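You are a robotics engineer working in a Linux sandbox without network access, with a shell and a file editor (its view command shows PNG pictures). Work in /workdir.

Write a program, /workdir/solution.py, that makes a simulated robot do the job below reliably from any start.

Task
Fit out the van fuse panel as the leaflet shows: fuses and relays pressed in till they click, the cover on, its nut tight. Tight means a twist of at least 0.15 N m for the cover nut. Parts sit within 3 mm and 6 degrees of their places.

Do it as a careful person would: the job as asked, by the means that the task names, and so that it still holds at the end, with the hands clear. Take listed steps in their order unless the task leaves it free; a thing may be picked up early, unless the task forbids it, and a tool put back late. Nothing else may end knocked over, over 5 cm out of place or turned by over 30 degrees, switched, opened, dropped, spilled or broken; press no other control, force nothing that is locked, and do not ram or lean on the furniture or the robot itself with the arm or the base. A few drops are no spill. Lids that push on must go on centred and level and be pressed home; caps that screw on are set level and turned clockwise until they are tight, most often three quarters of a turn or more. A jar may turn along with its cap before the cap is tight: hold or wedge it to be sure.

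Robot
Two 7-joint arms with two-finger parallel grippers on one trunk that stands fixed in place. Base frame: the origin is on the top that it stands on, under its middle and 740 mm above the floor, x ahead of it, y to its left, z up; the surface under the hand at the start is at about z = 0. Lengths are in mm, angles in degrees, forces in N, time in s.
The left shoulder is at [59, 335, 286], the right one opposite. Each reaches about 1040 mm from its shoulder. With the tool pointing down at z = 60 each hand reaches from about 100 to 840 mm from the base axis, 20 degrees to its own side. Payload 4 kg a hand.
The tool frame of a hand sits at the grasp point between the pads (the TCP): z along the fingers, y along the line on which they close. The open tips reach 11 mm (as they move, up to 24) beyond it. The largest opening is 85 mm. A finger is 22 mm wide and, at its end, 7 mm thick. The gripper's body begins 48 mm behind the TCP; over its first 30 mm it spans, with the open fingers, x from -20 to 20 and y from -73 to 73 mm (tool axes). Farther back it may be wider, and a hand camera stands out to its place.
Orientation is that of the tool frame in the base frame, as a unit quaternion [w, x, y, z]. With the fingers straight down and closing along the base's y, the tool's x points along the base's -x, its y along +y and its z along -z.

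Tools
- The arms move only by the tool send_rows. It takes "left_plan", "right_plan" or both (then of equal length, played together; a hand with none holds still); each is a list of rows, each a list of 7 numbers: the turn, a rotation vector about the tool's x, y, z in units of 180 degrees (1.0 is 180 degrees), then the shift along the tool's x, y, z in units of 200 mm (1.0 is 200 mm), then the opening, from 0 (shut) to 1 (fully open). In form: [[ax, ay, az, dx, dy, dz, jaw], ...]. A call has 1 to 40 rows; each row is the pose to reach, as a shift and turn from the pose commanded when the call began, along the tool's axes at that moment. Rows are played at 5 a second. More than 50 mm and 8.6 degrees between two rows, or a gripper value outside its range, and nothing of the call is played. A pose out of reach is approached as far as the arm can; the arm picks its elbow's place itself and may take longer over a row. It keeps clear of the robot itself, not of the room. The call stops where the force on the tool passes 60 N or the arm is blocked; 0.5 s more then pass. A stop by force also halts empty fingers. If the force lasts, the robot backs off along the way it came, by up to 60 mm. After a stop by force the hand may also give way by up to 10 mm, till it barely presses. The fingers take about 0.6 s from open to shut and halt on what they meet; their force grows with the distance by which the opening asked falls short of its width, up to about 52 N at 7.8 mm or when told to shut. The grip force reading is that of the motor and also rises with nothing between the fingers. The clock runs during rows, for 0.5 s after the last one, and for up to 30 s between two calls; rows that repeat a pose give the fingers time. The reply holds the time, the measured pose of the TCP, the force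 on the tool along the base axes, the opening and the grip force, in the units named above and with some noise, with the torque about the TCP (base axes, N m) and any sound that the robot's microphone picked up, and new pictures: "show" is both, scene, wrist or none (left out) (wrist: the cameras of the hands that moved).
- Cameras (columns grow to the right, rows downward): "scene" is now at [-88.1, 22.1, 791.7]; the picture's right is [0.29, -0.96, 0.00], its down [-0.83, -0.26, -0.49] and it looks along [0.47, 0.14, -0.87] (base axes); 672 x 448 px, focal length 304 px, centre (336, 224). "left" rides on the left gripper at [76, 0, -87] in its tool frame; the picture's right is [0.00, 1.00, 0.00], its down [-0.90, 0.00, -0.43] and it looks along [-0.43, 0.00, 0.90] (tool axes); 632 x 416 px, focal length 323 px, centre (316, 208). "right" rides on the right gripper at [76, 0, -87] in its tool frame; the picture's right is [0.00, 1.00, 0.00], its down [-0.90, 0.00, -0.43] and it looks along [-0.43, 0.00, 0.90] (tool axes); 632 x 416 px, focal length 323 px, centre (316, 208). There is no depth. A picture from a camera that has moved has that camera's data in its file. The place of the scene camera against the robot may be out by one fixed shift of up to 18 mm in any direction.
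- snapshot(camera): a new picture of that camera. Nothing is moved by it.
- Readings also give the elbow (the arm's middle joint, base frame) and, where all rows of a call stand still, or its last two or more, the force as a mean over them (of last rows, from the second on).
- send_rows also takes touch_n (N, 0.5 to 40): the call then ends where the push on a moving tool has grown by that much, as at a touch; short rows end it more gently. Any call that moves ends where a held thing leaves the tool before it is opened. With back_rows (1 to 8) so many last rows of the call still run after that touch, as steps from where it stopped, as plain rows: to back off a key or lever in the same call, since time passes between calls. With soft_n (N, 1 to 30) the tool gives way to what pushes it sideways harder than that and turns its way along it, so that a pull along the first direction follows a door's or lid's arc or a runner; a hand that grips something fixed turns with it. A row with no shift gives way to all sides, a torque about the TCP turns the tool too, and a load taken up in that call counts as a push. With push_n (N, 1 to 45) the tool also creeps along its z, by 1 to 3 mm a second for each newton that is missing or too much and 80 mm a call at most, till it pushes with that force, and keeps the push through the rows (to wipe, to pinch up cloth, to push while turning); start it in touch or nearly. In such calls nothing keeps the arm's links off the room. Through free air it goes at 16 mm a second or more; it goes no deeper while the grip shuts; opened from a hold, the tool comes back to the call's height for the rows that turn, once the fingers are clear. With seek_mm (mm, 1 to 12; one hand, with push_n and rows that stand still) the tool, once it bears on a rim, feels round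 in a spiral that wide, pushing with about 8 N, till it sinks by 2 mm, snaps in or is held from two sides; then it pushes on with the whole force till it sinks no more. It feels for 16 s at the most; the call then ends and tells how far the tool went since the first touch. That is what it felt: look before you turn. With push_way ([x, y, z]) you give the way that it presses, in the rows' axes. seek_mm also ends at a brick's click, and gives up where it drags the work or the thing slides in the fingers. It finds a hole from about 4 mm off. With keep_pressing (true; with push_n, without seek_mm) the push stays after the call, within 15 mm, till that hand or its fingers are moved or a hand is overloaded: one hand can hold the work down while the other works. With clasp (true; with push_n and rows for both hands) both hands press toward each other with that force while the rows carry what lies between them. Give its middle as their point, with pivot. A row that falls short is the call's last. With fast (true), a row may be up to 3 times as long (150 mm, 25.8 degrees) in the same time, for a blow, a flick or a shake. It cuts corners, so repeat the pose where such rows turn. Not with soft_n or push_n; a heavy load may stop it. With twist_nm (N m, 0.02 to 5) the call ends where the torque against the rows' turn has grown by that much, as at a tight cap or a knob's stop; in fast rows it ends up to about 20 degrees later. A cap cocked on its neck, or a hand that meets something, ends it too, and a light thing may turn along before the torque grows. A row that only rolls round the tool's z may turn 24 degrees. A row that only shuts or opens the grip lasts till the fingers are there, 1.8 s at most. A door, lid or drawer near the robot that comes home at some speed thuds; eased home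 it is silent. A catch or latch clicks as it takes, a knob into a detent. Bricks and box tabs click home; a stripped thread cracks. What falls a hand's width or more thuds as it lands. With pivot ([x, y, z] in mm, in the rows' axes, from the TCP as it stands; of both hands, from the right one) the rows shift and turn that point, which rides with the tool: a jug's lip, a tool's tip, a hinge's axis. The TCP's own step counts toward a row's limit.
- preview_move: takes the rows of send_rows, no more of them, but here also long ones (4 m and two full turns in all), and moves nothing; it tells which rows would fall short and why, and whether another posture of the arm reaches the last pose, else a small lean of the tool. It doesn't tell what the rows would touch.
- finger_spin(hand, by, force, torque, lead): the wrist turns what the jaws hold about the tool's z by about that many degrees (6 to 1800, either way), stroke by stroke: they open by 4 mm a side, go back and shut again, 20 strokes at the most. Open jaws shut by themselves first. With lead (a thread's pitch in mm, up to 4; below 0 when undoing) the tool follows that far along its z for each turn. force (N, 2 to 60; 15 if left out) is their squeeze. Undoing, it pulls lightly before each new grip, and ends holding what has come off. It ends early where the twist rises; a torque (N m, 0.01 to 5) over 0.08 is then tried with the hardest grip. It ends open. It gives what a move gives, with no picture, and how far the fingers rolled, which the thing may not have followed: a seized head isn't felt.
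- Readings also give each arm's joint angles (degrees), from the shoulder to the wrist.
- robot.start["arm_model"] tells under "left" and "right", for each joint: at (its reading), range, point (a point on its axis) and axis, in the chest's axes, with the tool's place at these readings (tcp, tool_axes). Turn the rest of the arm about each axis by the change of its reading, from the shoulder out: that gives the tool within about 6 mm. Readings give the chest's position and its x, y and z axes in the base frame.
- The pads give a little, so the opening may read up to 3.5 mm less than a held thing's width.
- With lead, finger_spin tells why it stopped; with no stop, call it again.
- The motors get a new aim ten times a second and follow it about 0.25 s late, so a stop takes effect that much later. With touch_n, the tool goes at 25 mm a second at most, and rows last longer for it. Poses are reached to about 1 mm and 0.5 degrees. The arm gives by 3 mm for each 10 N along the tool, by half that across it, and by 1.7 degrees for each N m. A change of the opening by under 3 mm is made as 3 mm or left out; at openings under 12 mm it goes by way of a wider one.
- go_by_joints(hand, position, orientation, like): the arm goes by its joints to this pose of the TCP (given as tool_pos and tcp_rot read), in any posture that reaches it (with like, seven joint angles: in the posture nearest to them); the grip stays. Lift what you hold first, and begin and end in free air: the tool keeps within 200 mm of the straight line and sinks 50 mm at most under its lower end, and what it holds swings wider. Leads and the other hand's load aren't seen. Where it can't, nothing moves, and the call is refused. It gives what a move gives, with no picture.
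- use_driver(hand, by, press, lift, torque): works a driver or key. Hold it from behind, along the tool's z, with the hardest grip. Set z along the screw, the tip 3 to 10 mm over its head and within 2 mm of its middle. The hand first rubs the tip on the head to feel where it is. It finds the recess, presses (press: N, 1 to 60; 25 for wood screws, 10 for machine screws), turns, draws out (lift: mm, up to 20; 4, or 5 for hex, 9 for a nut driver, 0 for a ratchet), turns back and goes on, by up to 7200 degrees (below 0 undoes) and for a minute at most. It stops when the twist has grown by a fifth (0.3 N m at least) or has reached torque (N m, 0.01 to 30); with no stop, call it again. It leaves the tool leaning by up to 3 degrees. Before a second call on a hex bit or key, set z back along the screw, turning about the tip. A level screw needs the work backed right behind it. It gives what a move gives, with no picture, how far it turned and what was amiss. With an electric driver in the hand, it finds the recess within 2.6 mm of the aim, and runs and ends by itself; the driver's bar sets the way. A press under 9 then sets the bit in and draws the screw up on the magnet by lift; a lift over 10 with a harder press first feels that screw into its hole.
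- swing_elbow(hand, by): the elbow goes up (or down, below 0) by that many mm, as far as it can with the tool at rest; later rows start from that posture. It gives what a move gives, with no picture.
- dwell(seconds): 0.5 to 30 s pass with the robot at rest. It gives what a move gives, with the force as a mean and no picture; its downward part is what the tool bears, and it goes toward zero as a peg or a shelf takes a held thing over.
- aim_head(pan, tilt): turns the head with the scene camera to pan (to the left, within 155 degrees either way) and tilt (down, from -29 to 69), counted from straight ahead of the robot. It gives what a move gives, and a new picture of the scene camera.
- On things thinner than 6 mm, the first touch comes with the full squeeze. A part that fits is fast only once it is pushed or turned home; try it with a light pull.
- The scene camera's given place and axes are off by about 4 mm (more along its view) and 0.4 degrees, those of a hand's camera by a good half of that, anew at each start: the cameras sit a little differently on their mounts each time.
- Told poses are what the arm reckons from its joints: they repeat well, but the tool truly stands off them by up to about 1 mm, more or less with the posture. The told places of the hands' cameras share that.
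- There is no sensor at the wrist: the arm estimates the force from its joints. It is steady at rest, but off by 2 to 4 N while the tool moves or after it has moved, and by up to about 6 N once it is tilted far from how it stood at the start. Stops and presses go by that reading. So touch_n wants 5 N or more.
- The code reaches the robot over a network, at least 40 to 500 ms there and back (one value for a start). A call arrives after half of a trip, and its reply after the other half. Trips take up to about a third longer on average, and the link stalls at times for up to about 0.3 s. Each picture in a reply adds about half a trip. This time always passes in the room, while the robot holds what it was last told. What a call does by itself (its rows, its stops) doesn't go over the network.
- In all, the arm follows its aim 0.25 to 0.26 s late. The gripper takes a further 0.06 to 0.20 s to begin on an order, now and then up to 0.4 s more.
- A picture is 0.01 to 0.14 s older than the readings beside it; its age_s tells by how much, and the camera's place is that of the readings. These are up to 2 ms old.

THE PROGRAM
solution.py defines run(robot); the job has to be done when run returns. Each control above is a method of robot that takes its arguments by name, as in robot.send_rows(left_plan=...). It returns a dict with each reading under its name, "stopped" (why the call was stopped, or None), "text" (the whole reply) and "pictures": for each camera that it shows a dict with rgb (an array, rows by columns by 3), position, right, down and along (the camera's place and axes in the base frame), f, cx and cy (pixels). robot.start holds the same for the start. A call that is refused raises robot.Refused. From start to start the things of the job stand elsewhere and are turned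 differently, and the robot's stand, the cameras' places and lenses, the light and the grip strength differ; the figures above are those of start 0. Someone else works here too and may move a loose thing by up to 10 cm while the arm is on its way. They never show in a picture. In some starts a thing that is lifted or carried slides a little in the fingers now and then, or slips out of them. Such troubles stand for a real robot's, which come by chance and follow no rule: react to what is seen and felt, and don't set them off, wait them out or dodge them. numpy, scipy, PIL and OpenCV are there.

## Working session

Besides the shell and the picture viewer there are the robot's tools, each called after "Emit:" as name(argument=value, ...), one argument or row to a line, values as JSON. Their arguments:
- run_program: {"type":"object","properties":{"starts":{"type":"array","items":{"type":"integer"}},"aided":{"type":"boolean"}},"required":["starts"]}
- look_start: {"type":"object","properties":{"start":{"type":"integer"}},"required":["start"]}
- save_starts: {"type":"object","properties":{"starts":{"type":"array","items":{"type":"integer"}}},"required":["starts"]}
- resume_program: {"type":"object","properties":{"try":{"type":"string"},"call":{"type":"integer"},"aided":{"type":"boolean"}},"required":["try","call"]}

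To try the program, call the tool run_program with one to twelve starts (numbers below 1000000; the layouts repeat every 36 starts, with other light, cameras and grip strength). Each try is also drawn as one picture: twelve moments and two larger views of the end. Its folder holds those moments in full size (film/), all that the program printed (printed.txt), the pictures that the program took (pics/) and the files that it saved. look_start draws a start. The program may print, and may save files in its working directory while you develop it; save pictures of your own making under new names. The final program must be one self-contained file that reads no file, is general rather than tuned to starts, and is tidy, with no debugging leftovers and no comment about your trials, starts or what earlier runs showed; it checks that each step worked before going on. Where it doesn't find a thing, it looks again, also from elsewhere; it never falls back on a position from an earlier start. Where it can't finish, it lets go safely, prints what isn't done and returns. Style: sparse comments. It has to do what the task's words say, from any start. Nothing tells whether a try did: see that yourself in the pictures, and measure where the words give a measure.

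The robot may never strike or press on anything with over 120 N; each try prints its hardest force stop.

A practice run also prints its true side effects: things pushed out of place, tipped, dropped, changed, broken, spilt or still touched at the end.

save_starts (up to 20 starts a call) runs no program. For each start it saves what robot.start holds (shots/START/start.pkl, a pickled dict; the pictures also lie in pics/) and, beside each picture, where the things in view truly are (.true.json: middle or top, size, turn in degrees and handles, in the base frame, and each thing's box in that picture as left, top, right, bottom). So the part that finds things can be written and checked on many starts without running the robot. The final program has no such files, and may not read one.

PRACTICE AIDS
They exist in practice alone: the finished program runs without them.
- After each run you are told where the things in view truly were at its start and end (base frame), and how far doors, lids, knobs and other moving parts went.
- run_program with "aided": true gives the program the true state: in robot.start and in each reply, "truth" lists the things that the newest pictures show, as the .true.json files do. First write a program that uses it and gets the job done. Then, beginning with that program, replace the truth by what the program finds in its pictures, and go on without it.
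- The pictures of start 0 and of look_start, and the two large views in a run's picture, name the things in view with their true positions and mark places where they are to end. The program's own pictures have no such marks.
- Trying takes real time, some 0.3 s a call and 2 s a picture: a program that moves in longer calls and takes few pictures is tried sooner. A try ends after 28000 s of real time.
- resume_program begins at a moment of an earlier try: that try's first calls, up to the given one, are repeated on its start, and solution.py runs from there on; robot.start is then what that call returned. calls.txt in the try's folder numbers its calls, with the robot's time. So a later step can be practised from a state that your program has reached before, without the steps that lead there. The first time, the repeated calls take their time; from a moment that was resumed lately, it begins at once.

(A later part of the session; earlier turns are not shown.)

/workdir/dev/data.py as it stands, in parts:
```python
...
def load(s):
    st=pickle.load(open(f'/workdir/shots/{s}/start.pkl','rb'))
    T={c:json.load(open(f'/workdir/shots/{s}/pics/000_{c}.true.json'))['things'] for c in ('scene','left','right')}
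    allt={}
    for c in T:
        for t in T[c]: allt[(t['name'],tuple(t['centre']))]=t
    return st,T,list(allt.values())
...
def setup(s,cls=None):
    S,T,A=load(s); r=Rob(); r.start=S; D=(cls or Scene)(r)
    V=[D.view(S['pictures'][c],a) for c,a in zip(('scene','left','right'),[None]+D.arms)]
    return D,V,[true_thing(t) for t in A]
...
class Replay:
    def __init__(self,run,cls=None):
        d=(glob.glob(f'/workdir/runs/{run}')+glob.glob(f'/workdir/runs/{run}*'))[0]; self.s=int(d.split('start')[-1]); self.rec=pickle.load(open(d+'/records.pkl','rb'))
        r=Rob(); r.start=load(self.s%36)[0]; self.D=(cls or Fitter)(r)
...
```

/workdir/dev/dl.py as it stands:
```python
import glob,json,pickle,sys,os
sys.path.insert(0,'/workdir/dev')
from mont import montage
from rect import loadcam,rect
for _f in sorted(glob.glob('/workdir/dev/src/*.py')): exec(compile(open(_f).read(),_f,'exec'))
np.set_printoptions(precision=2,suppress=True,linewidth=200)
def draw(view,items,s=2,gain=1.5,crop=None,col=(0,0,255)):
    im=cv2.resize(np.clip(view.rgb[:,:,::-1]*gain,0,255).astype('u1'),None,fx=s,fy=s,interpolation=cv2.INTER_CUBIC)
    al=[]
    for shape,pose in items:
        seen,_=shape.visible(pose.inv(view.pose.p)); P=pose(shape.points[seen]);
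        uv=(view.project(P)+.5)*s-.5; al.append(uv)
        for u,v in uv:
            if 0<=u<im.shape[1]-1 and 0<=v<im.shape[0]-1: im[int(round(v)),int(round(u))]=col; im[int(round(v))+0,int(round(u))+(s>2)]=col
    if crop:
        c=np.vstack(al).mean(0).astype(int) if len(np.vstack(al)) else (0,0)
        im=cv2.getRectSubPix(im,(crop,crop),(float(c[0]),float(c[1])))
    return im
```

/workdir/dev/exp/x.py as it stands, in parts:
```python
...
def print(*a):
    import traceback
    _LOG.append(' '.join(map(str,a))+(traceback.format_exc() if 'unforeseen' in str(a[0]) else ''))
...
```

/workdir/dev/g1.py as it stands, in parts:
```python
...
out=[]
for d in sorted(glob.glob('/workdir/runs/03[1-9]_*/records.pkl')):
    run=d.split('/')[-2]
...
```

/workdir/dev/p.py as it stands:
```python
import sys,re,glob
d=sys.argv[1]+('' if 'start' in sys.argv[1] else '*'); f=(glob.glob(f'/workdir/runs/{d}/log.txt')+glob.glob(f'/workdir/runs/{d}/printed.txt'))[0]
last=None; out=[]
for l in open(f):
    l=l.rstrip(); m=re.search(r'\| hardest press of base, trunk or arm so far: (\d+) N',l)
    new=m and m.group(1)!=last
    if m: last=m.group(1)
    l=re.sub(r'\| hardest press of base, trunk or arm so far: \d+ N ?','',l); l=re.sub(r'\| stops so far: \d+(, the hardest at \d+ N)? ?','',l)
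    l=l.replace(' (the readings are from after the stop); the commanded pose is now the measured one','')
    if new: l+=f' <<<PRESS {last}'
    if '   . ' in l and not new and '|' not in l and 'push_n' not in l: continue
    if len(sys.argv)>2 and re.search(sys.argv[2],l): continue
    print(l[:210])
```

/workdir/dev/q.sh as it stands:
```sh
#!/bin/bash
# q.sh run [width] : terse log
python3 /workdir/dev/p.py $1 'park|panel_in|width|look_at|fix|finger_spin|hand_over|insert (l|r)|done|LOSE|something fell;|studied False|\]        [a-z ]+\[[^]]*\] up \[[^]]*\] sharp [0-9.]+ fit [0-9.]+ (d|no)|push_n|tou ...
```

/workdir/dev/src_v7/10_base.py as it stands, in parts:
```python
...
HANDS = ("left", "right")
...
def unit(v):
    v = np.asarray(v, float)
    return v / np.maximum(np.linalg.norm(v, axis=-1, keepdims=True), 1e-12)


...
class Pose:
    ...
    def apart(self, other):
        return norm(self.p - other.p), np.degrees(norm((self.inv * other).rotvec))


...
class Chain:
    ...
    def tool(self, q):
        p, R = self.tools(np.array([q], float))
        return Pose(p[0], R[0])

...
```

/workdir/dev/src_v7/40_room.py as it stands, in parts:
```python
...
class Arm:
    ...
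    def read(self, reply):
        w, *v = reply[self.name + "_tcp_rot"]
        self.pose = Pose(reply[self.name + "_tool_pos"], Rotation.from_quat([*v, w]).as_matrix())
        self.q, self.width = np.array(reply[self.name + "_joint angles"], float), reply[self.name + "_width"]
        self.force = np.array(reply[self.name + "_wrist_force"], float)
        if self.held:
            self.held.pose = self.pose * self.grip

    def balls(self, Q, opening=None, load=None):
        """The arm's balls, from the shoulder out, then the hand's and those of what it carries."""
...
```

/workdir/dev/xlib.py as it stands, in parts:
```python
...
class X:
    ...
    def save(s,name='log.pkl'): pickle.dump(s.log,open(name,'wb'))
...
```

```bash
cd /workdir/runs; python3 - <<'EOF'
import re,glob
for f in sorted(glob.glob('03[1-9]_*/log.txt')+glob.glob('04[0-2]_*/log.txt')):
    t=open(f).read()
    for m in re.finditer(r"\[(\d+) \d+s\] REFUSED (.*?)\{'position': array\(\[(.*?)\]\), 'like': array\(\[(.*?)\]\)\} \[array\(\[(.*?)\]\), array\(\[(.*?)\]\)\]",t,re.S):
        g=[re.sub(r'\s+','',x) for x in m.groups()]
        r=lambda s:' '.join('%4.0f'%float(x) for x in s.split(','))
        print(f[:11],g[0].rjust(3),g[1][22:36],'|',r(g[2]),'|',r(g[3]),'|L',r(g[4]),'|R',r(g[5]))
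EOF
```

```text
034_start3/  37 :itfoundnowayt |   71 -109   96 |   66   63  -51   70   33   94  152 |L   67   61  -48   69   31   93  143 |R  -69   39  -56   76   32   81  -76
034_start3/  42 :itfoundnowayt |   71 -109   96 |   66   63  -51   70   33   94  -28 |L   69   61  -51   72   32   92   -7 |R  -69   39  -56   76   32   81  -75
034_start3/  43 :itfoundnowayt |   71 -109   96 |   66   63  -51   70   33   94  -28 |L   68   61  -49   71   31   92  -16 |R  -69   39  -56   76   32   81  -76
034_start3/  43 :itfoundnowayt |   62 -110   99 |   67   62  -50   71   32   93  -22 |L   68   61  -49   71   31   92  -16 |R  -69   39  -56   76   32   81  -76
034_start5/  23 :itfoundnowayt |   78 -185  549 |   48   78 -111   96  -36  112   36 |L  -36   45  -53   64   34   86   80 |R   50   41 -131   97   32   84  107
034_start5/  24 :itfoundnowayt |   78 -185  549 |   48   78 -111   96  -36  112   36 |L  -36   45  -53   64   34   86   80 |R   48   59 -120   96   -3   98   73
034_start5/  25 :itfoundnowayt |   -1  -43  538 |   38   74  -94   85  -34   98   66 |L  -36   45  -53   64   34   86   80 |R   42   53  -98   96  -27  115   76
034_start5/  26 :itfoundnowayt |   -1  -43  538 |   38   74  -94   85  -34   98   66 |L  -36   45  -53   64   34   86   80 |R   39   60  -91   91  -33  109   76
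034_start5/ 315 :itfoundnowayt |  251   55  147 |   16   26  -52  119   28   48    5 |L  -20   66  -26  117  -79   62  -91 |R   62   30   40   88  -26   68 -107
034_start5/ 502 :itfoundnowayt |  295  -53  114 |    3   44  -63  122   62   24   53 |L  -20   61   -5  114  109  -83   24 |R   67   25   71   72  -24   98   -1
034_start5/ 503 :itfoundnowayt |  295  -53  114 |    3   44  -63  122   62   24   53 |L   -8   53  -34  118   84  -29   39 |R   67   25   71   72  -24   98   -2
036_start19 116 :itfoundnowayt |  240 -172  147 |  -20   53 -102  134   53   72  157 |L   16   57  -79   68 -125  -88   98 |R  -48   84  -64  122  -17   41  131
036_start3/ 107 :itfoundnowayt |  -61 -506 1024 |   46  -46  -36   25   57   84  -31 |L  -78   26 -110  120   26   71 -133 |R   65   -3  -47   26   40   94  -10
036_start3/ 108 :itfoundnowayt |  -61 -506 1024 |   46  -46  -36   25   57   84  -31 |L  -78   26 -110  120   26   71 -133 |R   55  -25  -40   26   46   89  -20
036_start3/ 1689 :itfoundnowayt | -344 -420  556 |  -52 -107   69  108  140  -46  -91 |L  -66   24   89   81  -24   98 -119 |R  -27  -44   92  122  144  -60  -62
036_start3/ 1866 :itfoundnowayt |  195  -26  146 |   26   26  -52  120   28   47   -6 |L  -56   67  -76  120    7   55    8 |R   31   26  -53  125   77   29 -113
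036_start32  27 :itfoundnowayt |  389   56  140 |   29   45    0   80  -15   83  -24 |L  -27   58  -15  140 -144   64 -157 |R  -24   56   71   51  -52   99 -107
036_start32 308 :itfoundnowayt |  687  315  737 |  -72   26 -100   81   70   17  -51 |L  -95   -3 -116   79   87  -25  -43 |R  -25   56   70   51  -52   98 -108
036_start32 308 :itfoundnowayt |  603  154  853 |  -83   12 -108   80   79   -4  -47 |L  -95   -3 -116   79   87  -25  -43 |R  -25   56   70   51  -52   98 -108
037_start39 194 :itfoundnowayt |  195  -26  147 |   26   26  -52  120   28   47   84 |L  -55   69  -49  111  -36   52  140 |R   21   36  -14  114   78  -27   60
037_start47  59 :itfoundnowayt |  162  -93  758 |   53  -51   -2  115  -36   15  -83 |L   38   61  -74   78 -122  -83  -20 |R   39  -18   16  107  -26   38  -92
037_start56 100 :itfoundnowayt |  440   89  155 |   43   46   31  115 -102   74 -121 |L  -63   35  -75   95 -145  -78  -17 |R   64   53   27   65  -23   67  -13
037_start68 183 :itfoundnowayt |  348   54  146 |   95   58   85   95  -59   83   -4 |L  -16   16    2   96   -1   68 -162 |R  106   38   74  120  -80   44   76
038_start2/ 2041 :itfoundnowayt |  640  298  566 |   48   60   12   58    6  -75 -101 |L   45   56  -85  117 -152  -89  -59 |R   50   66   42   28   30  -99 -105
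038_start2/ 2784 :itfoundnowayt |  -29 -155  118 |   78   48  -30   79   11   69  -52 |L   67   45  -46   81    9   69  -41 |R  165  -10   -5  124   -1   66  -80
038_start2/ 2785 :itfoundnowayt |  -29 -155  118 |   78   48  -30   79   11   69  -52 |L   73   46  -37   80    9   69  -46 |R  165  -10   -5  124   -1   66  -80
038_start2/ 2786 :itfoundnowayt |  -29 -155  118 |   78   48  -30   79   11   69  128 |L   74   43  -36   78   10   73  -19 |R  165  -10   -5  124   -1   66  -80
038_start2/ 2787 :itfoundnowayt |  -29 -155  118 |   78   48  -30   79   11   69  128 |L   76   46  -35   79   12   71   54 |R  165  -10   -5  124   -1   66  -80
038_start2/ 2787 :itfoundnowayt |  -32 -153  132 |   77   47  -32   79   12   70   91 |L   76   46  -35   79   12   71   54 |R  165  -10   -5  124   -1   66  -80
038_start2/ 2788 :itfoundnowayt |  -32 -153  132 |   77   47  -32   79   12   70   91 |L   76   47  -34   78   13   71   72 |R  165  -10   -5  124   -1   66  -80
038_start2/ 2788 :itfoundnowayt |  -33 -153  136 |   77   47  -33   79   12   70   81 |L   76   47  -34   78   13   71   72 |R  165  -10   -5  124   -1   66  -80
038_start2/ 3162 :itfoundnowayt |  102   91  944 |   90  -15  -13   76 -101  -35   -2 |L   78   40  -38   96 -150  -54  103 |R  110   -4  -53   65  -45   -0    3
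038_start2/ 4450 :itfoundnowayt |  -63  170  785 | -124  -53  -18   86 -107  -96 -100 |L -104  -21  -31   82 -119  -93  -93 |R  164  -10   -6  124   -1   66   10
038_start2/ 4451 :itfoundnowayt |  -63  170  785 | -124  -53  -18   86 -107  -96 -100 |L -113  -37  -25   84 -112  -95  -97 |R  164  -10   -6  124   -1   66   10
038_start2/ 4466 :itfoundnowayt |  -59  178  689 | -127  -66    2   83 -145  -88 -130 |L -120  -36  -37   87 -149  -91 -119 |R  164  -10   -6  124   -1   66   10
038_start2/ 4466 :itfoundnowayt |  -33  369  694 | -123  -51  -18   85 -147  -89 -124 |L -120  -36  -37   87 -149  -91 -119 |R  164  -10   -6  124   -1   66   10
038_start2/ 4468 :itfoundnowayt |  -59  178  689 | -127  -66    2   83 -145  -88 -130 |L -122  -51  -18   85 -146  -90 -125 |R  164  -10   -6  124   -1   66   10
038_start2/ 4471 :itfoundnowayt | -138 -100  235 | -130  -76   87   85 -154  -76 -108 |L -144  -83   69   80 -169  -74 -118 |R  164  -10   -6  124   -1   66   10
038_start2/ 4472 :itfoundnowayt | -138 -100  235 | -130  -76   87   85 -154  -76 -108 |L -137  -80   77   83 -160  -75 -114 |R  164  -10   -6  124   -1   66   10
038_start2/ 4473 :itfoundnowayt | -138 -100  235 | -130  -76   87   85 -154  -76 -108 |L -133  -79   82   84 -157  -76 -112 |R  164  -10   -6  124   -1   66   10
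038_start2/ 4487 :itfoundnowayt |  -20  -83  631 | -139  -79   12  103 -102  -75   74 |L -139  -68   43   86 -133  -79   88 |R  164  -10   -6  124   -1   66   10
038_start2/ 4830 :itfoundnowayt |  -16 -163  134 |   93   42    0   80  -11   68  143 |L   90   41    3   81  -12   70  142 |R  164  -10   -6  124   -1   66 -169
038_start2/ 4868 :itfoundnowayt |   -8 -123  108 |   89   44   -4   84  -10   69  -34 |L   47   28   10   80   -1   76  -29 |R  161  -10   -8  124   -2   66 -169
038_start2/ 5230 :itfoundnowayt |  -42  185  692 | -108   40  111  106 -110  -96  112 |L -111    6  156  110 -132  -39  135 |R  162  -10   -7  124   -2   66 -169
038_start2/ 5231 :itfoundnowayt |  -42  185  692 | -108   40  111  106 -110  -96  112 |L -106   22  135  108 -119  -69  122 |R  162  -10   -7  124   -2   66 -169
038_start2/ 5245 :itfoundnowayt |  -42  185  692 | -108   40  111  106 -110  -96  112 |L  -95   20   88   97 -127  -86  112 |R  158  -10  -11  124   -2   66 -168
038_start2/ 5255 :itfoundnowayt |  -47  180  692 | -108   40  110  106 -110  -96  112 |L -110    6  157  110 -132  -39  135 |R  158  -10  -11  124   -2   66 -168
038_start2/ 5256 :itfoundnowayt |  -47  180  692 | -108   40  110  106 -110  -96  112 |L -106   21  134  108 -119  -70  122 |R  158  -10  -11  124   -2   66 -168
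038_start2/ 5285 :itfoundnowayt |   -6  257  632 | -105  -67    1   78 -165 -103   79 |L  -96  -16  -49   98 -155  -90   73 |R  162  -10   -8  124   -2   66 -169
038_start2/ 5286 :itfoundnowayt |   -6  257  632 | -105  -67    1   78 -165 -103   79 |L  -97  -40  -25   88 -157  -98   73 |R  162  -10   -8  124   -2   66 -169
038_start2/ 5287 :itfoundnowayt |   52  138  769 | -136  -63   -9   64 -139  -97  -19 |L  -72  -44  -29   83 -142 -116   46 |R  162  -10   -8  124   -2   66 -169
038_start2/ 5289 :itfoundnowayt |  -33 -265  872 | -119  -71   23   74  -69  -41  -37 |L -134  -63  -11   64 -136  -99  -21 |R  162  -10   -8  124   -2   66 -169
038_start2/ 5338 :itfoundnowayt |    6 -137  112 |   58   67  -76   82 -131  -84   97 |L   45   64  -75   84 -133  -84   98 |R  163  -10   -7  124   -2   66 -169
038_start2/ 5339 :itfoundnowayt |    6 -137  112 |   58   67  -76   82 -131  -84   97 |L   52   65  -74   83 -133  -83   98 |R  163  -10   -7  124   -2   66 -169
038_start2/ 5339 :itfoundnowayt |   30 -141  117 |   55   66  -75   82 -132  -83   40 |L   52   65  -74   83 -133  -83   98 |R  163  -10   -7  124   -2   66 -169
038_start2/ 5339 :itfoundnowayt |   43 -137  117 |   53   65  -75   83 -132  -83   69 |L   52   65  -74   83 -133  -83   98 |R  163  -10   -7  124   -2   66 -169
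038_start2/ 5339 :itfoundnowayt |   49 -134  117 |   52   65  -74   83 -133  -83   84 |L   52   65  -74   83 -133  -83   98 |R  163  -10   -7  124   -2   66 -169
038_start2/ 5339 :itfoundnowayt |   52 -133  117 |   52   65  -74   83 -133  -83   91 |L   52   65  -74   83 -133  -83   98 |R  163  -10   -7  124   -2   66 -169
038_start2/ 5521 :itfoundnowayt |    6 -132  114 |   56   65  -72   82   43   80  -77 |L   20   40  -36   89   21   74  -74 |R  153  -10  -15  124   -3   66 -167
038_start2/ 5522 :itfoundnowayt |    6 -132  114 |   56   65  -72   82   43   80  -77 |L   39   52  -51   86   30   76  -74 |R  153  -10  -15  124   -3   66 -167
038_start2/ 5523 :itfoundnowayt |    6 -132  114 |   56   65  -72   82   43   80  -77 |L   49   56  -58   84   34   77  -73 |R  153  -10  -15  124   -3   66 -167
038_start2/ 5524 :itfoundnowayt |    6 -132  114 |   56   65  -72   82   43   80  -77 |L   53   61  -66   84   39   79  -76 |R  153  -10  -15  124   -3   66 -167
038_start2/ 6156 :itfoundnowayt |   90  -69  347 |   29   41  -91   82   28   91  156 |L   51   50  -90   83   44   89  156 |R   40   30   -1   76    0   75  -40
038_start2/ 6157 :itfoundnowayt |   90  -69  347 |   29   41  -91   82   28   91  156 |L   40   45  -89   82   35   90  157 |R   40   30   -1   76    0   75  -40
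038_start2/ 6158 :itfoundnowayt |   90  -69  347 |   29   41  -91   82   28   91  156 |L   35   44  -91   82   33   91  156 |R   40   30   -1   76    0   75  -40
038_start2/ 6183 :itfoundnowayt |  -24 -151  118 |   61   67  -76   80   50   83   97 |L   48   65  -74   85   44   81  107 |R  163  -10   -7  124   -1   66 -169
038_start2/ 6183 :itfoundnowayt |   20 -140  117 |   55   66  -75   82   47   82  102 |L   48   65  -74   85   44   81  107 |R  163  -10   -7  124   -1   66 -169
038_start2/ 6191 :itfoundnowayt |  -58  254  860 |   32  -47   31   87  -90  102   66 |L   22  -30   22   81  -83   94   94 |R  159  -10  -10  124   -2   66 -168
038_start2/ 7020 :itfoundnowayt | -123  -97  945 |  134    1   53   34  -54   71   79 |L  162    7   39   11  -55   77   81 |R   -1  -28  -46  127  -20   74  -36
038_start2/ 7021 :itfoundnowayt | -123  -97  945 |  134    1   53   34  -54   71   79 |L  144    4   41   23  -54   74   81 |R   -1  -28  -46  127  -20   74  -36
038_start2/ 7022 :itfoundnowayt | -123  -97  945 |  134    1   53   34  -54   71   79 |L  137    2   44   30  -52   71   80 |R   -1  -28  -46  127  -20   74  -36
038_start2/ 7219 :itfoundnowayt |  -24  -98  135 |   90   40   -1   88  165  -71  -34 |L   94   44    1   80  169  -68  -36 |R   68   24 -133  100   18   97   68
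038_start9/ 449 :itfoundnowayt |  216  178 1054 |   21    6  -59   53   86   -0 -137 |L  -88   27  132  126  -20   74   50 |R    8  -15  -72   44  120  -28 -130
040_start10 331 :itfoundnowayt |  360  -30   91 |   70   54    0   87   37   79 -151 |L  -62   33  -71   95   32   76  -14 |R  -44   28  -81   76   28   98  148
040_start24 386 :itfoundnowayt |  284  320  160 |  -69   51 -100  131 -137  -66   74 |L  -52   19  -58  130  -55   -1   -0 |R   80   28 -119  123   25   73  150
040_start24 386 :itfoundnowayt |  489  332  179 |  -61   35  -79  131  -96  -34   37 |L  -52   19  -58  130  -55   -1   -0 |R   80   28 -119  123   25   73  150
040_start24 468 :itfoundnowayt |  407  430  161 |  -79   20  -56  132   -6   18  113 |L  -54   26  -65  125  -71  -19   46 |R   80   28 -119  123   25   73  150
040_start24 468 :itfoundnowayt |  533  371  223 |  -66   23  -60  129  -38   -1   80 |L  -54   26  -65  125  -71  -19   46 |R   80   28 -119  123   25   73  150
040_start27 197 :itfoundnowayt |   11   17  478 |   50  100 -147   79 -158  -94  152 |L  -21   64  -46   51   41   78   67 |R   41   66 -101   65 -131  -90  130
040_start30 109 :itfoundnowayt |  289 -136  167 |   14   64  -71   78 -156  -70  -88 |L   80   58  -52   86 -124  -90   10 |R  -71   42  -62   76   37   83   11
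040_start30 435 :itfoundnowayt |  372 -235  169 |   56   40  -21   85 -136  -41   12 |L   78   37   27   83  -76   26   45 |R -145   32  -92  109   33   75  134
040_start30 435 :itfoundnowayt |  431 -357  275 |   67   38    3   84 -106   -8   29 |L   78   37   27   83  -76   26   45 |R -145   32  -92  109   33   75  134
040_start30 579 :itfoundnowayt |  326 -388  260 |   47   42  -33   88  -68  -10  -64 |L   22   54  -57   82 -134  -69   20 |R -145   32  -92  109   33   75  134
040_start30 580 :itfoundnowayt |  326 -388  260 |   47   42  -33   88  -68  -10  -64 |L   35   48  -43   85 -102  -39  -21 |R -145   32  -92  109   33   75  134
040_start30 582 :itfoundnowayt |  213 -244  198 |   66   34   -4   84  -13   48 -146 |L   47   42  -33   88  -69  -10  -62 |R -145   32  -92  109   33   75  134
040_start30 604 :itfoundnowayt |  272 -400  205 |   76   44   16   80  114  -29 -139 |L   69   57  -10   64   59   20 -133 |R -145   32  -92  109   33   75  134
040_start30 604 :itfoundnowayt |  320 -481  223 |   72   50    3   72   87   -5 -136 |L   69   57  -10   64   59   20 -133 |R -145   32  -92  109   33   75  134
040_start30 606 :itfoundnowayt |  272 -400  205 |   76   44   16   80  114  -29 -139 |L   70   50   -2   72   80   -2 -126 |R -145   32  -92  109   33   75  134
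042_start24 169 :itfoundnowayt |  357  120  253 |  -25  102  -81   78   -8   99  -81 |L  -35   77  -79  100   33   84  -88 |R   74   24 -120  123   22   70 -114
042_start24 170 :itfoundnowayt |  357  120  253 |  -25  102  -81   78   -8   99  -81 |L  -30   87  -76   89   10   91  -81 |R   74   24 -120  123   22   70 -114
042_start24 183 :itfoundnowayt |  247  180  577 |   72    7  -31   91   78   68   37 |L -145   28  -88  109   30   73  -42 |R  -36  -34  -80  140   61  -37   14
042_start3/  36 :itfoundnowayt |  440  104  260 |  -19   91  -63  109  -84   45    4 |L  -61   28  122  122  -24   75  -77 |R  -47   30  -46  122   11   43  104
042_start3/  37 :itfoundnowayt |  440  104  260 |  -19   91  -63  109  -84   45    4 |L  -61   28  122  122  -24   75  -77 |R  -32   61  -54  115  -36   45   54
042_start3/  38 :itfoundnowayt |  440  104  260 |  -19   91  -63  109  -84   45    4 |L  -61   28  122  122  -24   75  -77 |R  -25   75  -58  112  -61   46   30
042_start30  45 :itfoundnowayt |  402  -94  456 |    2   -4  -45  117 -102    6  -20 |L  -14   41  -40  120  -86   58  -18 |R  -64   94  -80  112   -9   43  -71
```

```bash
cd /workdir/dev; export OMP_NUM_THREADS=1; cat > g4.py <<'EOF'
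from data import *
import re
D=setup(0,Fitter)[0]
def feats(arm,q):
    b=arm.balls(q,40)[0]; s,e,w=b[2,:3],b[8,:3],b[14,:3]
    way=unit(w-s); side=unit(np.cross(Z,way)); up=np.cross(way,side); sw=np.degrees(np.arctan2((e-s)@side,(e-s)@up))
    return np.r_[e,w,sw]
acc=[]
for d in sorted(glob.glob('/workdir/runs/03[1-9]_*')+glob.glob('/workdir/runs/04[0-2]_*')):
    if not os.path.exists(d+'/records.pkl') or '038_' in d: continue
    for r in pickle.load(open(d+'/records.pkl','rb')):
        if r['arm']: k=HANDS.index(r['arm']); q=r['arms'][k]['q']; acc.append(np.r_[k,q,feats(D.arms[k],q)])
acc=np.array(acc); np.save('acc.npy',acc); print(len(acc))
np.set_printoptions(precision=0,suppress=True,linewidth=200)
for p in (0,0.3,2,98,99.7,100): print(p,np.percentile(acc[:,1:],p,0))
print('limits',D.arms[0].chain.limits.T)
for f in sorted(glob.glob('/workdir/runs/03[1-9]_*/log.txt')+glob.glob('/workdir/runs/04[0-2]_*/log.txt')):
    t=open(f).read()
    for m in re.finditer(r'POSTURE from \[(.*?)\] to \[(.*?)\] at \[(.*?)\]\nthe (\w+) arm',t,re.S):
        a=D.arms[HANDS.index(m.group(4))]; q,r=[np.array(m.group(i).split(),float) for i in (2,3)]
        if a.chain.tool(q).apart(a.chain.tool(r))[0]<8: print(f[14:17],a.name[0],q,feats(a,q),'->',r[:3],feats(a,r)[[0,1,2,6]])
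EOF
sed -i '2a import os' g4.py; python3 g4.py | cut -c1-190
```

```text
2297
0 [ -170.   -67.  -154.    21.  -168.  -100.  -168.  -340.  -738.   247.  -586. -1011.   121.   -90.]
0.3 [-158.  -33. -111.   27. -155.  -97. -158. -324. -730.  310. -528. -976.  156.  -86.]
2 [-153.   17.  -96.   37. -143.  -92. -151. -277. -704.  373. -416. -881.  308.  -67.]
98 [146.  78.  97. 129. 148.  95. 151. 426. 564. 686. 609. 458. 609.  84.]
99.7 [157.  87. 102. 136. 157.  98. 157. 455. 652. 700. 733. 648. 671.  88.]
100 [166.  96. 106. 141. 160. 113. 159. 480. 736. 706. 757. 726. 689.  91.]
limits [[-175. -126. -175.    2. -175. -117. -175.]
 [ 175.  126.  175.  145.  175.  117.  175.]]
037 r [ 53. -51.  -2. 115. -36.  15. -83.] [-135. -594.  549.   26. -361.  687.  161.] -> [-45. -45.  10.] [-153. -122.  584.  -89.]Traceback (most recent call last):
  File "/workdir/dev/g4.py", line 21, in <module>
    a=D.arms[HANDS.index(m.group(4))]; q,r=[np.array(m.group(i).split(),float) for i in (2,3)]
                                            ~~~~~~~~^^^^^^^^^^^^^^^^^^^^^^^^^^
ValueError: could not convert string to float: '-173.2]'
```

```bash
cd /workdir/dev; export OMP_NUM_THREADS=1; sed -i "s/r'POSTURE from .*arm',t,re.S)/r'POSTURE from \\\\[([^]]*)\\\\] to \\\\[([^]]*)\\\\] at \\\\[([^]]*)\\\\]',t)/; s/a=D.arms\[HANDS.index(m.group(4))\]; q,r=/q,r=/; s/        if a.chain.tool(q).apart/        a=D.arms[HANDS.index((re.search('(left|right)',t[m.end():m.end()+400]) or ['left'])[0])]\n        if a.chain.tool(q).apart/" g4.py; python3 g4.py | tail -n +10 | cut -c1-190
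```

```text
037 r [ 53. -51.  -2. 115. -36.  15. -83.] [-135. -594.  549.   26. -361.  687.  161.] -> [-45. -45.  10.] [-153. -122.  584.  -89.]
038 r [  12.  -45.  -70.  107.   62.   84. -161.] [-235. -401.  578. -162.  -95.  579.   66.] -> [ 16. -21. -94.] [ -87. -386.  676.   30.]
038 r [  73.   68. -146.   60.   55.   39. -155.] [ 192.   37.  445.   68.  140.  715. -137.] -> [  62.   58. -120.] [ 242.  -24.  510. -104.]
038 l [ 37.  53. -91.  41. -85.   5. 162.] [ 334.  139.  542.  357. -136.  694.   79.] -> [ 40.  43. -54.] [280. 154. 598.  44.]
038 l [-133.  -97.   41.   80. -142.  -84. -141.] [ 342.   21.  238.  256. -176.  467.  138.] -> [-144.  -83.   69.] [393.  79. 343. 105.]
038 r [-134.  -96.   42.   80. -143.  -84. -140.] [ 345.  -23.  243.  255.  176.  468. -136.] -> [-144.  -83.   69.] [ 391.  -77.  344. -105.]
038 l [-76. -32. -21.  76.  23.  36.  91.] [ -0. 111. 640. 159. 276. 855. -85.] -> [-54. -28. -21.] [-61. 171. 656. -64.]
038 l [-108.   36.  115.  106. -112.  -90.  114.] [ -32.  566.  622. -249.  339.  623.  -57.] -> [-94.  16. 104.] [ 38. 447. 690. -25.]
038 r [-130.   37.  149.   84.  -49.  -92.  -92.] [-118. -517.  619. -124. -264.  805.   85.] -> [-68.  18. 157.] [  92. -457.  686.   26.]
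038 l [132. -34.  52.  81.  60. -40. 129.] [220. 496. 638. 306. 233. 787.  68.] -> [122. -27.  56.] [167. 485. 662.  53.]
038 l [ 50. -47. -13.  79. -88. 112.  -2.] [-134.  568.  574.  -89.  393.  831. -140.] -> [ 69. -42. -22.] [ -34.  597.  597. -114.]
038 l [-37. -36. -52. 107.  65. -33. -36.] [-147.  182.  621.  158.  110.  655.  -61.] -> [-19. -24. -54.] [-106.  281.  669.  -37.]
038 l [ 170.  -40.   25.   80.  105.  -36. -143.] [327. 371. 609. 172. 218. 835. 107.] -> [145. -32.  30.] [246. 454. 643.  75.]
038 l [-137. -105.   -1.  140.   63.  110. -147.] [ 356.   51.  178.  229.  181.  435. -177.] -> [-19.  40. -89.] [306. 428. 613.  48.]
040 r [  50.  100. -147.   79. -158.  -94.  152.] [ 340.  -24.  213.  284.  162.  460. -146.] -> [ 32.  66. -82.] [ 387. -135.  466.  -70.]
040 r [ 72. -43. -38. 138.  88.  47.   9.] [ -25. -606.  592.  -66. -300.  533.   66.] -> [ 95. -32. -36.] [  86. -555.  641.   43.]
042 l [-25. 102. -81.  78.  -8.  99. -81.] [428. 516. 203. 609. 265. 148.  89.] -> [-15.  80. -41.] [459. 442. 360.  43.]
```

```bash
cd /workdir/runs; ls | grep -E '^0(3[1-9]|4)' | tr '\n' ' '; echo; grep -h "grasp relay" 03[1-7]_*/log.txt 04*/log.txt | sed -E 's/.*fit ([0-9.]+) up.*d \[(.*)\] yaw (.*)/\1 \2 \3/' | awk '{d=sqrt($2*$2+$3*$3+$4*$4); printf "%s:%.0f ", $1, d}' | tr ' ' '\n' | sort | tr '\n' ' '; echo; grep -h "grasp .* fuse" 03[1-7]_*/log.txt 04*/log.txt | sed -E 's/.*fit ([0-9.]+) up.*d \[(.*)\] yaw (.*)/\1 \2 \3/' | awk '{d=sqrt($2*$2+$3*$3+$4*$4); printf "%s:%.0f ", $1, d}' | tr ' ' '\n' | sort | uniq -c | awk '{printf "%sx%s ",$1,$2}'
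```

```text
031_start0 031_start14 031_start28 031_start7 032_start1 032_start22 032_start25 032_start31 032_start35 032_start5 033_start3 033_start31 033_start5 034_start3 034_start31 034_start5 035_start32 036_start19 036_start3 036_start32 037_start39 037_start47 037_start56 037_start68 038_start10 038_start2 038_start6 038_start9 039_start10 039_start24 039_start27 039_start30 040_start10 040_start24 040_start27 040_start30 041_start101 041_start114 042_start24 042_start3 042_start30 
0.57:1 0.62:1 0.65:1 0.69:8 0.70:8 0.74:1 0.79:0 0.82:0 0.85:0 0.87:0 0.87:0 0.88:0 0.88:1 0.89:0 0.89:1 0.89:10 0.90:11 0.91:1 0.92:0 0.92:1 0.93:1 0.93:1 0.94:7 0.95:1 0.96:1 0.96:1 0.96:1 0.96:1 0.96:2 0.97:0 0.97:2 0.98:1 0.98:1 0.98:1 0.98:1 0.99:1 0.99:1 0.99:2 1.00:1 1.00:1 1.00:1 1.00:1 1.00:1 1.00:1 1.00:1 1.00:2 
1x0.59:1 1x0.61:18 1x0.61:2 1x0.68:1 1x0.69:3 1x0.70:1 1x0.70:4 1x0.71:1 1x0.71:2 1x0.72:1 1x0.74:0 1x0.74:1 3x0.75:0 1x0.75:1 3x0.76:1 1x0.77:1 2x0.78:0 1x0.78:13 1x0.78:14 1x0.80:0 2x0.80:1 2x0.81:1 1x0.81:37 1x0.82:1 1x0.82:12 1x0.82:13 1x0.83:0 2x0.83:1 1x0.83:2 2x0.84:0 3x0.84:1 2x0.85:0 1x0.85:5 2x0.86:0 3x0.86:1 3x0.87:1 1x0.87:2 2x0.88:0 5x0.88:1 1x0.89:0 4x0.89:1 1x0.89:14 2x0.90:0 2x0.90:1 1x0.90:2 2x0.91:0 4x0.91:1 1x0.91:2 7x0.92:0 2x0.92:1 4x0.93:0 2x0.93:1 1x0.93:11 1x0.94:0 2x0.94:1 1x0.94:14 2x0.95:0 5x0.95:1 4x0.96:0 2x0.96:1 1x0.97:0 2x0.97:1 1x0.98:0 3x0.98:1 1x0.98:2 3x0.99:1 1x0.99:2 
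```

```bash
cd /workdir/dev; ./q.sh 040_start10 170 | awk '/FIT relay/{f=1} /FIT cover/{f=0} f' | head -40; sed -n 1,200p mock.py | cut -c1-220
```

```text
[241 587s] === FIT relay -112
[251 617s] STUDY relay [ 153.07 -133.21 14. ]
[257 634s] relay [ 153.09 -132.91 14. ] up [1. 0. 0.] fit 0.87 studied True d [-0.05 0.06 0. ] yaw -0.2
[259 640s] grasp relay left cost 40 tilt 15 open 42 fit 0.87 up [1. 0. 0.] [ 153.09 -132.91 14. ] d [-0.05 0.06 0. ] yaw -0.2
[277 681s] . go_by_joints right {} p [ 308.4 -103.6 133.3] F [1.5 1.8 0. ] w 0.0 | stopped (right hand): the held thing left the tool; the commanded pose is now the measu
something fell from the right hand
[283 692s] grasp relay left cost 25 tilt 0 open 50 fit 0.70 up [1. 0. 0.] [426.29 62.81 14. ] d [-5.99 -4.68 0. ] yaw -90.1
      3 the relay didn't go home
[324 835s] SCAN
[331 850s] PUT_DOWN right
[331 850s] REFUSED go_by_joints was refused: it found no way there; nothing moved {'position': array([359.6, -30. , 90.8]), 'like': array([ 70.2, 53.8, 0.1, 87.3, 36.6, 7
[338 879s] STUDY relay [244.74 -38.08 34.06]
[346 900s] grasp relay right cost 33 tilt 0 open 42 fit 0.94 up [0. 1. 0.] [397.72 -92.85 14. ] d [1.28 7.23 0. ] yaw -89.6
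[372 956s] === FIT relay 112
[374 962s] STUDY relay [ 257.37 -365.5 14. ]
[383 985s] relay [ 258.92 -365.5 14. ] up [ 1. 0. -0.] fit 0.89 studied True d [10.24 -0.07 0. ] yaw 157.8
[385 992s] grasp relay right cost 67 tilt 15 open 42 fit 0.89 up [ 1. 0. -0.] [ 258.92 -365.5 14. ] d [10.24 -0.07 0. ] yaw 157.8
from data import *
import time,traceback
class MockRobot:
    class Refused(Exception): pass
    def __init__(self,s):
        self.start,_,A=load(s); self.truth=[true_thing(t) for t in A if t['name']!='brown fuse']
        self.ch={h:Chain(self.start,h) for h in HANDS}
        self.q={h:np.array(self.start[h+'_joint angles'],float) for h in HANDS}
        self.pose={h:self.ch[h].tool(self.q[h]) for h in HANDS}
        self.w={h:85.2 for h in HANDS}; self.t=0; self.n=0; self.pics=0; self.F=None; self.log=[]; self.worst=99; self.spins=0; self.exposed=0; self.deep=(0,)
    def reply(self,text='',stopped=None):
        r={'text':text,'stopped':stopped,'clock':self.t}; self.n+=1
        for h in HANDS:
            x,y,z,w=Rotation.from_matrix(self.pose[h].R).as_quat()
            r.update({h+'_tool_pos':self.pose[h].p,h+'_tcp_rot':[w,x,y,z],h+'_joint angles':self.q[h].copy(),h+'_width':self.w[h],h+'_wrist_force':[0,0,0]})
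        return r
    def send_rows(self,left_plan=None,right_plan=None,**o):
        h='left' if left_plan else 'right'; rows=left_plan or right_plan; P=self.pose[h]
        assert len(rows)<=40,len(rows)
        if o.get('touch_n')==6:
            self.flips=getattr(self,'flips',0)+1
            if self.flips>int(os.environ.get('FLIP',0)): return self.reply()
        for r in rows:
            T=P*Pose(np.array(r[3:6])*200,Rotation.from_rotvec(np.array(r[:3])*np.pi).as_matrix())
            Q,ok=self.ch[h].settle([self.q[h]],T.p,T.R)
            if not ok[0]:
                if self.ch[h].slack(Q)[0]<-3 or self.ch[h].tool(Q[0]).apart(T)[0]>2: self.log.append(f'SHORT {h} slack {self.ch[h].slack(Q)[0]:.0f}'); break
            self.q[h]=Q[0]; self.pose[h]=T
        self.t+=len(rows)*0.2+0.5
        jaw=rows[-1][6]*85.2; arm=self.F.arms[HANDS.index(h)]
        near=[t for t in self.F.things if t.model in FITS and norm(t.pose(t.model.body.middle)-self.pose[h]((0,0,20)))<(90 if t.model is COVER else 24) and not (t.fitted and t.model is not NUT)]
        self.w[h]=jaw
        if arm.held: self.w[h]=max(jaw,span(arm.held.model,arm.grip))
        elif near: 
            t=min(near,key=lambda t:norm(t.pose.p-self.pose[h]((0,0,20)))); self.w[h]=max(jaw,span(t.model,self.pose[h].inv*t.pose))
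        return self.reply('heard: snap' if 'push_n' in o else '')
    def go_by_joints(self,hand,position,orientation,like):
        w,*v=orientation; T=Pose(position,Rotation.from_quat([*v,w]).as_matrix())
        self.t+=1+np.abs(like-self.q[hand]).max()/50
        arm=self.F.arms[HANDS.index(hand)]; b=arm.balls(like)[0]; lee=self.F.room().leeway(b)
        if lee.min()<0:
            self.exposed+=1
            if lee.min()<self.deep[0]: self.deep=(round(lee.min()),hand[0],int(lee.argmin()),self.F.panel.pose.inv(b[lee.argmin(),:3]).round(),self.n)
            if VERB: builtins.print(hand,round(lee.min()),lee.argmin(),self.F.panel.pose.inv(b[lee.argmin(),:3]).round(),self.F.panel.pose.inv(b[[8,14,18],:3]).round().tolist())
        self.q[hand]=np.array(like); self.pose[hand]=T
        return self.reply()
    def finger_spin(self,hand,**k):
        self.spins+=1; self.w[hand]=36; return self.reply(stopped='twist' if self.spins>2 else None)
class Mock(Fitter):
    def look(self,arm=None):
        self.robot.pics+=1
        class V: pass
        v=V(); v.arm=arm; return v
    def notice(self,view):
        for t in self.things: t.sure=True
    def gauge(self,arm): self.keep(arm); return self.look(arm)
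    def panel_in(self,view): return self.panel.pose
    def survey(self):
        V=[self.view(self.robot.start['pictures'][c],a) for c,a in zip(('scene','left','right'),[None]+self.arms)]
        self.lay_out(V); self.chart(V,LARGE); self.seen[:]=1
        T=self.robot.truth; names={t.name for t in T}
        P=self.panel; yaw=round(yaw_of(P.pose.R[:,0])/45)*45; P.pose=flat(*P.pose.p[:2],yaw)
        for t in T:
            if t.name in('fuse holder','relay holder'): P.pose=t.pose*Pose(R=np.eye(3)) ; P.pose=flat(*t.pose.p[:2],yaw)*Pose((350 if 'fuse' in t.name else -260,35,0))
        self.things=[P]+T
        if 'leaflet' not in names: self.chart(V,['leaflet'])
        for n,x in (('fuse holder',-350),('relay holder',260)):
            if n not in names: self.things.append(Thing(n,LARGE[n][0],P.pose*Pose((x,-35,0)),9,1))
        self.fence()
        for arm in self.free: self.look_at(self.panel.pose((0, 0, BLOCK_TOP)), 270, self.panel.pose(PANEL.corners), (), [arm])
    def scan(self): self.stand_aside()
    def find(self,name,near,number=1):
        if not self.named(name): raise Stuck('hidden')
    def grasp(self,plan,thing):
        self.robot.log.append(f'{plan.arm.name[0].upper()}{plan.cost:.0f}/t{np.degrees(np.arccos(-plan.end.R[2,2].clip(-1,1))):.0f}/w{plan.index-span(thing.model,plan.end.inv*thing.pose):.0f}'); super().grasp(plan,thing)
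    def put_down(self,arm): self.robot.log.append('PUT'); super().put_down(arm)
    def park(self,arm,avoid): self.robot.log.append('p'); super().park(arm,avoid)
    def plan_meeting(self,g,grips):
        s=super().plan_meeting(g,grips); self.robot.log.append(f'm{(s.end*g.grip).p[2]:.0f}'); return s
    def plan_turning(self,nut):
        s=super().plan_turning(nut); self.robot.log.append(f'sweep{s.index}'); return s
    def feel(self,arm,point):
        return super().feel(arm,point)
    def insert(self,stroke,seek): self.robot.log.append(f'i{stroke.arm.name[0].upper()}{stroke.cost:.0f}/t{np.degrees(np.arccos(-stroke.end.R[2,2].clip(-1,1))):.0f}'); super().insert(stroke,seek)
def print(*a):
    if R: R.log.append('<'+' '.join(map(str,a))+'>')
import builtins,data,dl
dl.print=print
R=None; VERB=len(sys.argv)>2
if __name__=='__main__':
  for s in eval(sys.argv[1]):
    R=MockRobot(s); F=Mock(R); R.F=F; t0=time.time()
    try:
        F.survey()
        for step in STEPS:
            R.log.append('| '+step[0][:3])
            try: F.fit(*step)
            except Stuck as e:
                R.log.append(f'STUCK({e})')
                for a in F.arms:
                    if a.held: F.things.remove(a.held); a.held=None
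        F.secure(); F.retire()
    except Exception as e: R.log.append('EXC '+traceback.format_exc()[-700:])
    builtins.print(s,f'cpu {time.time()-t0:.0f}s sim {R.t:.0f}s calls {R.n} pics {R.pics} exposed {R.exposed} deep {R.deep}',' '.join(R.log)[:1500],flush=True)
```

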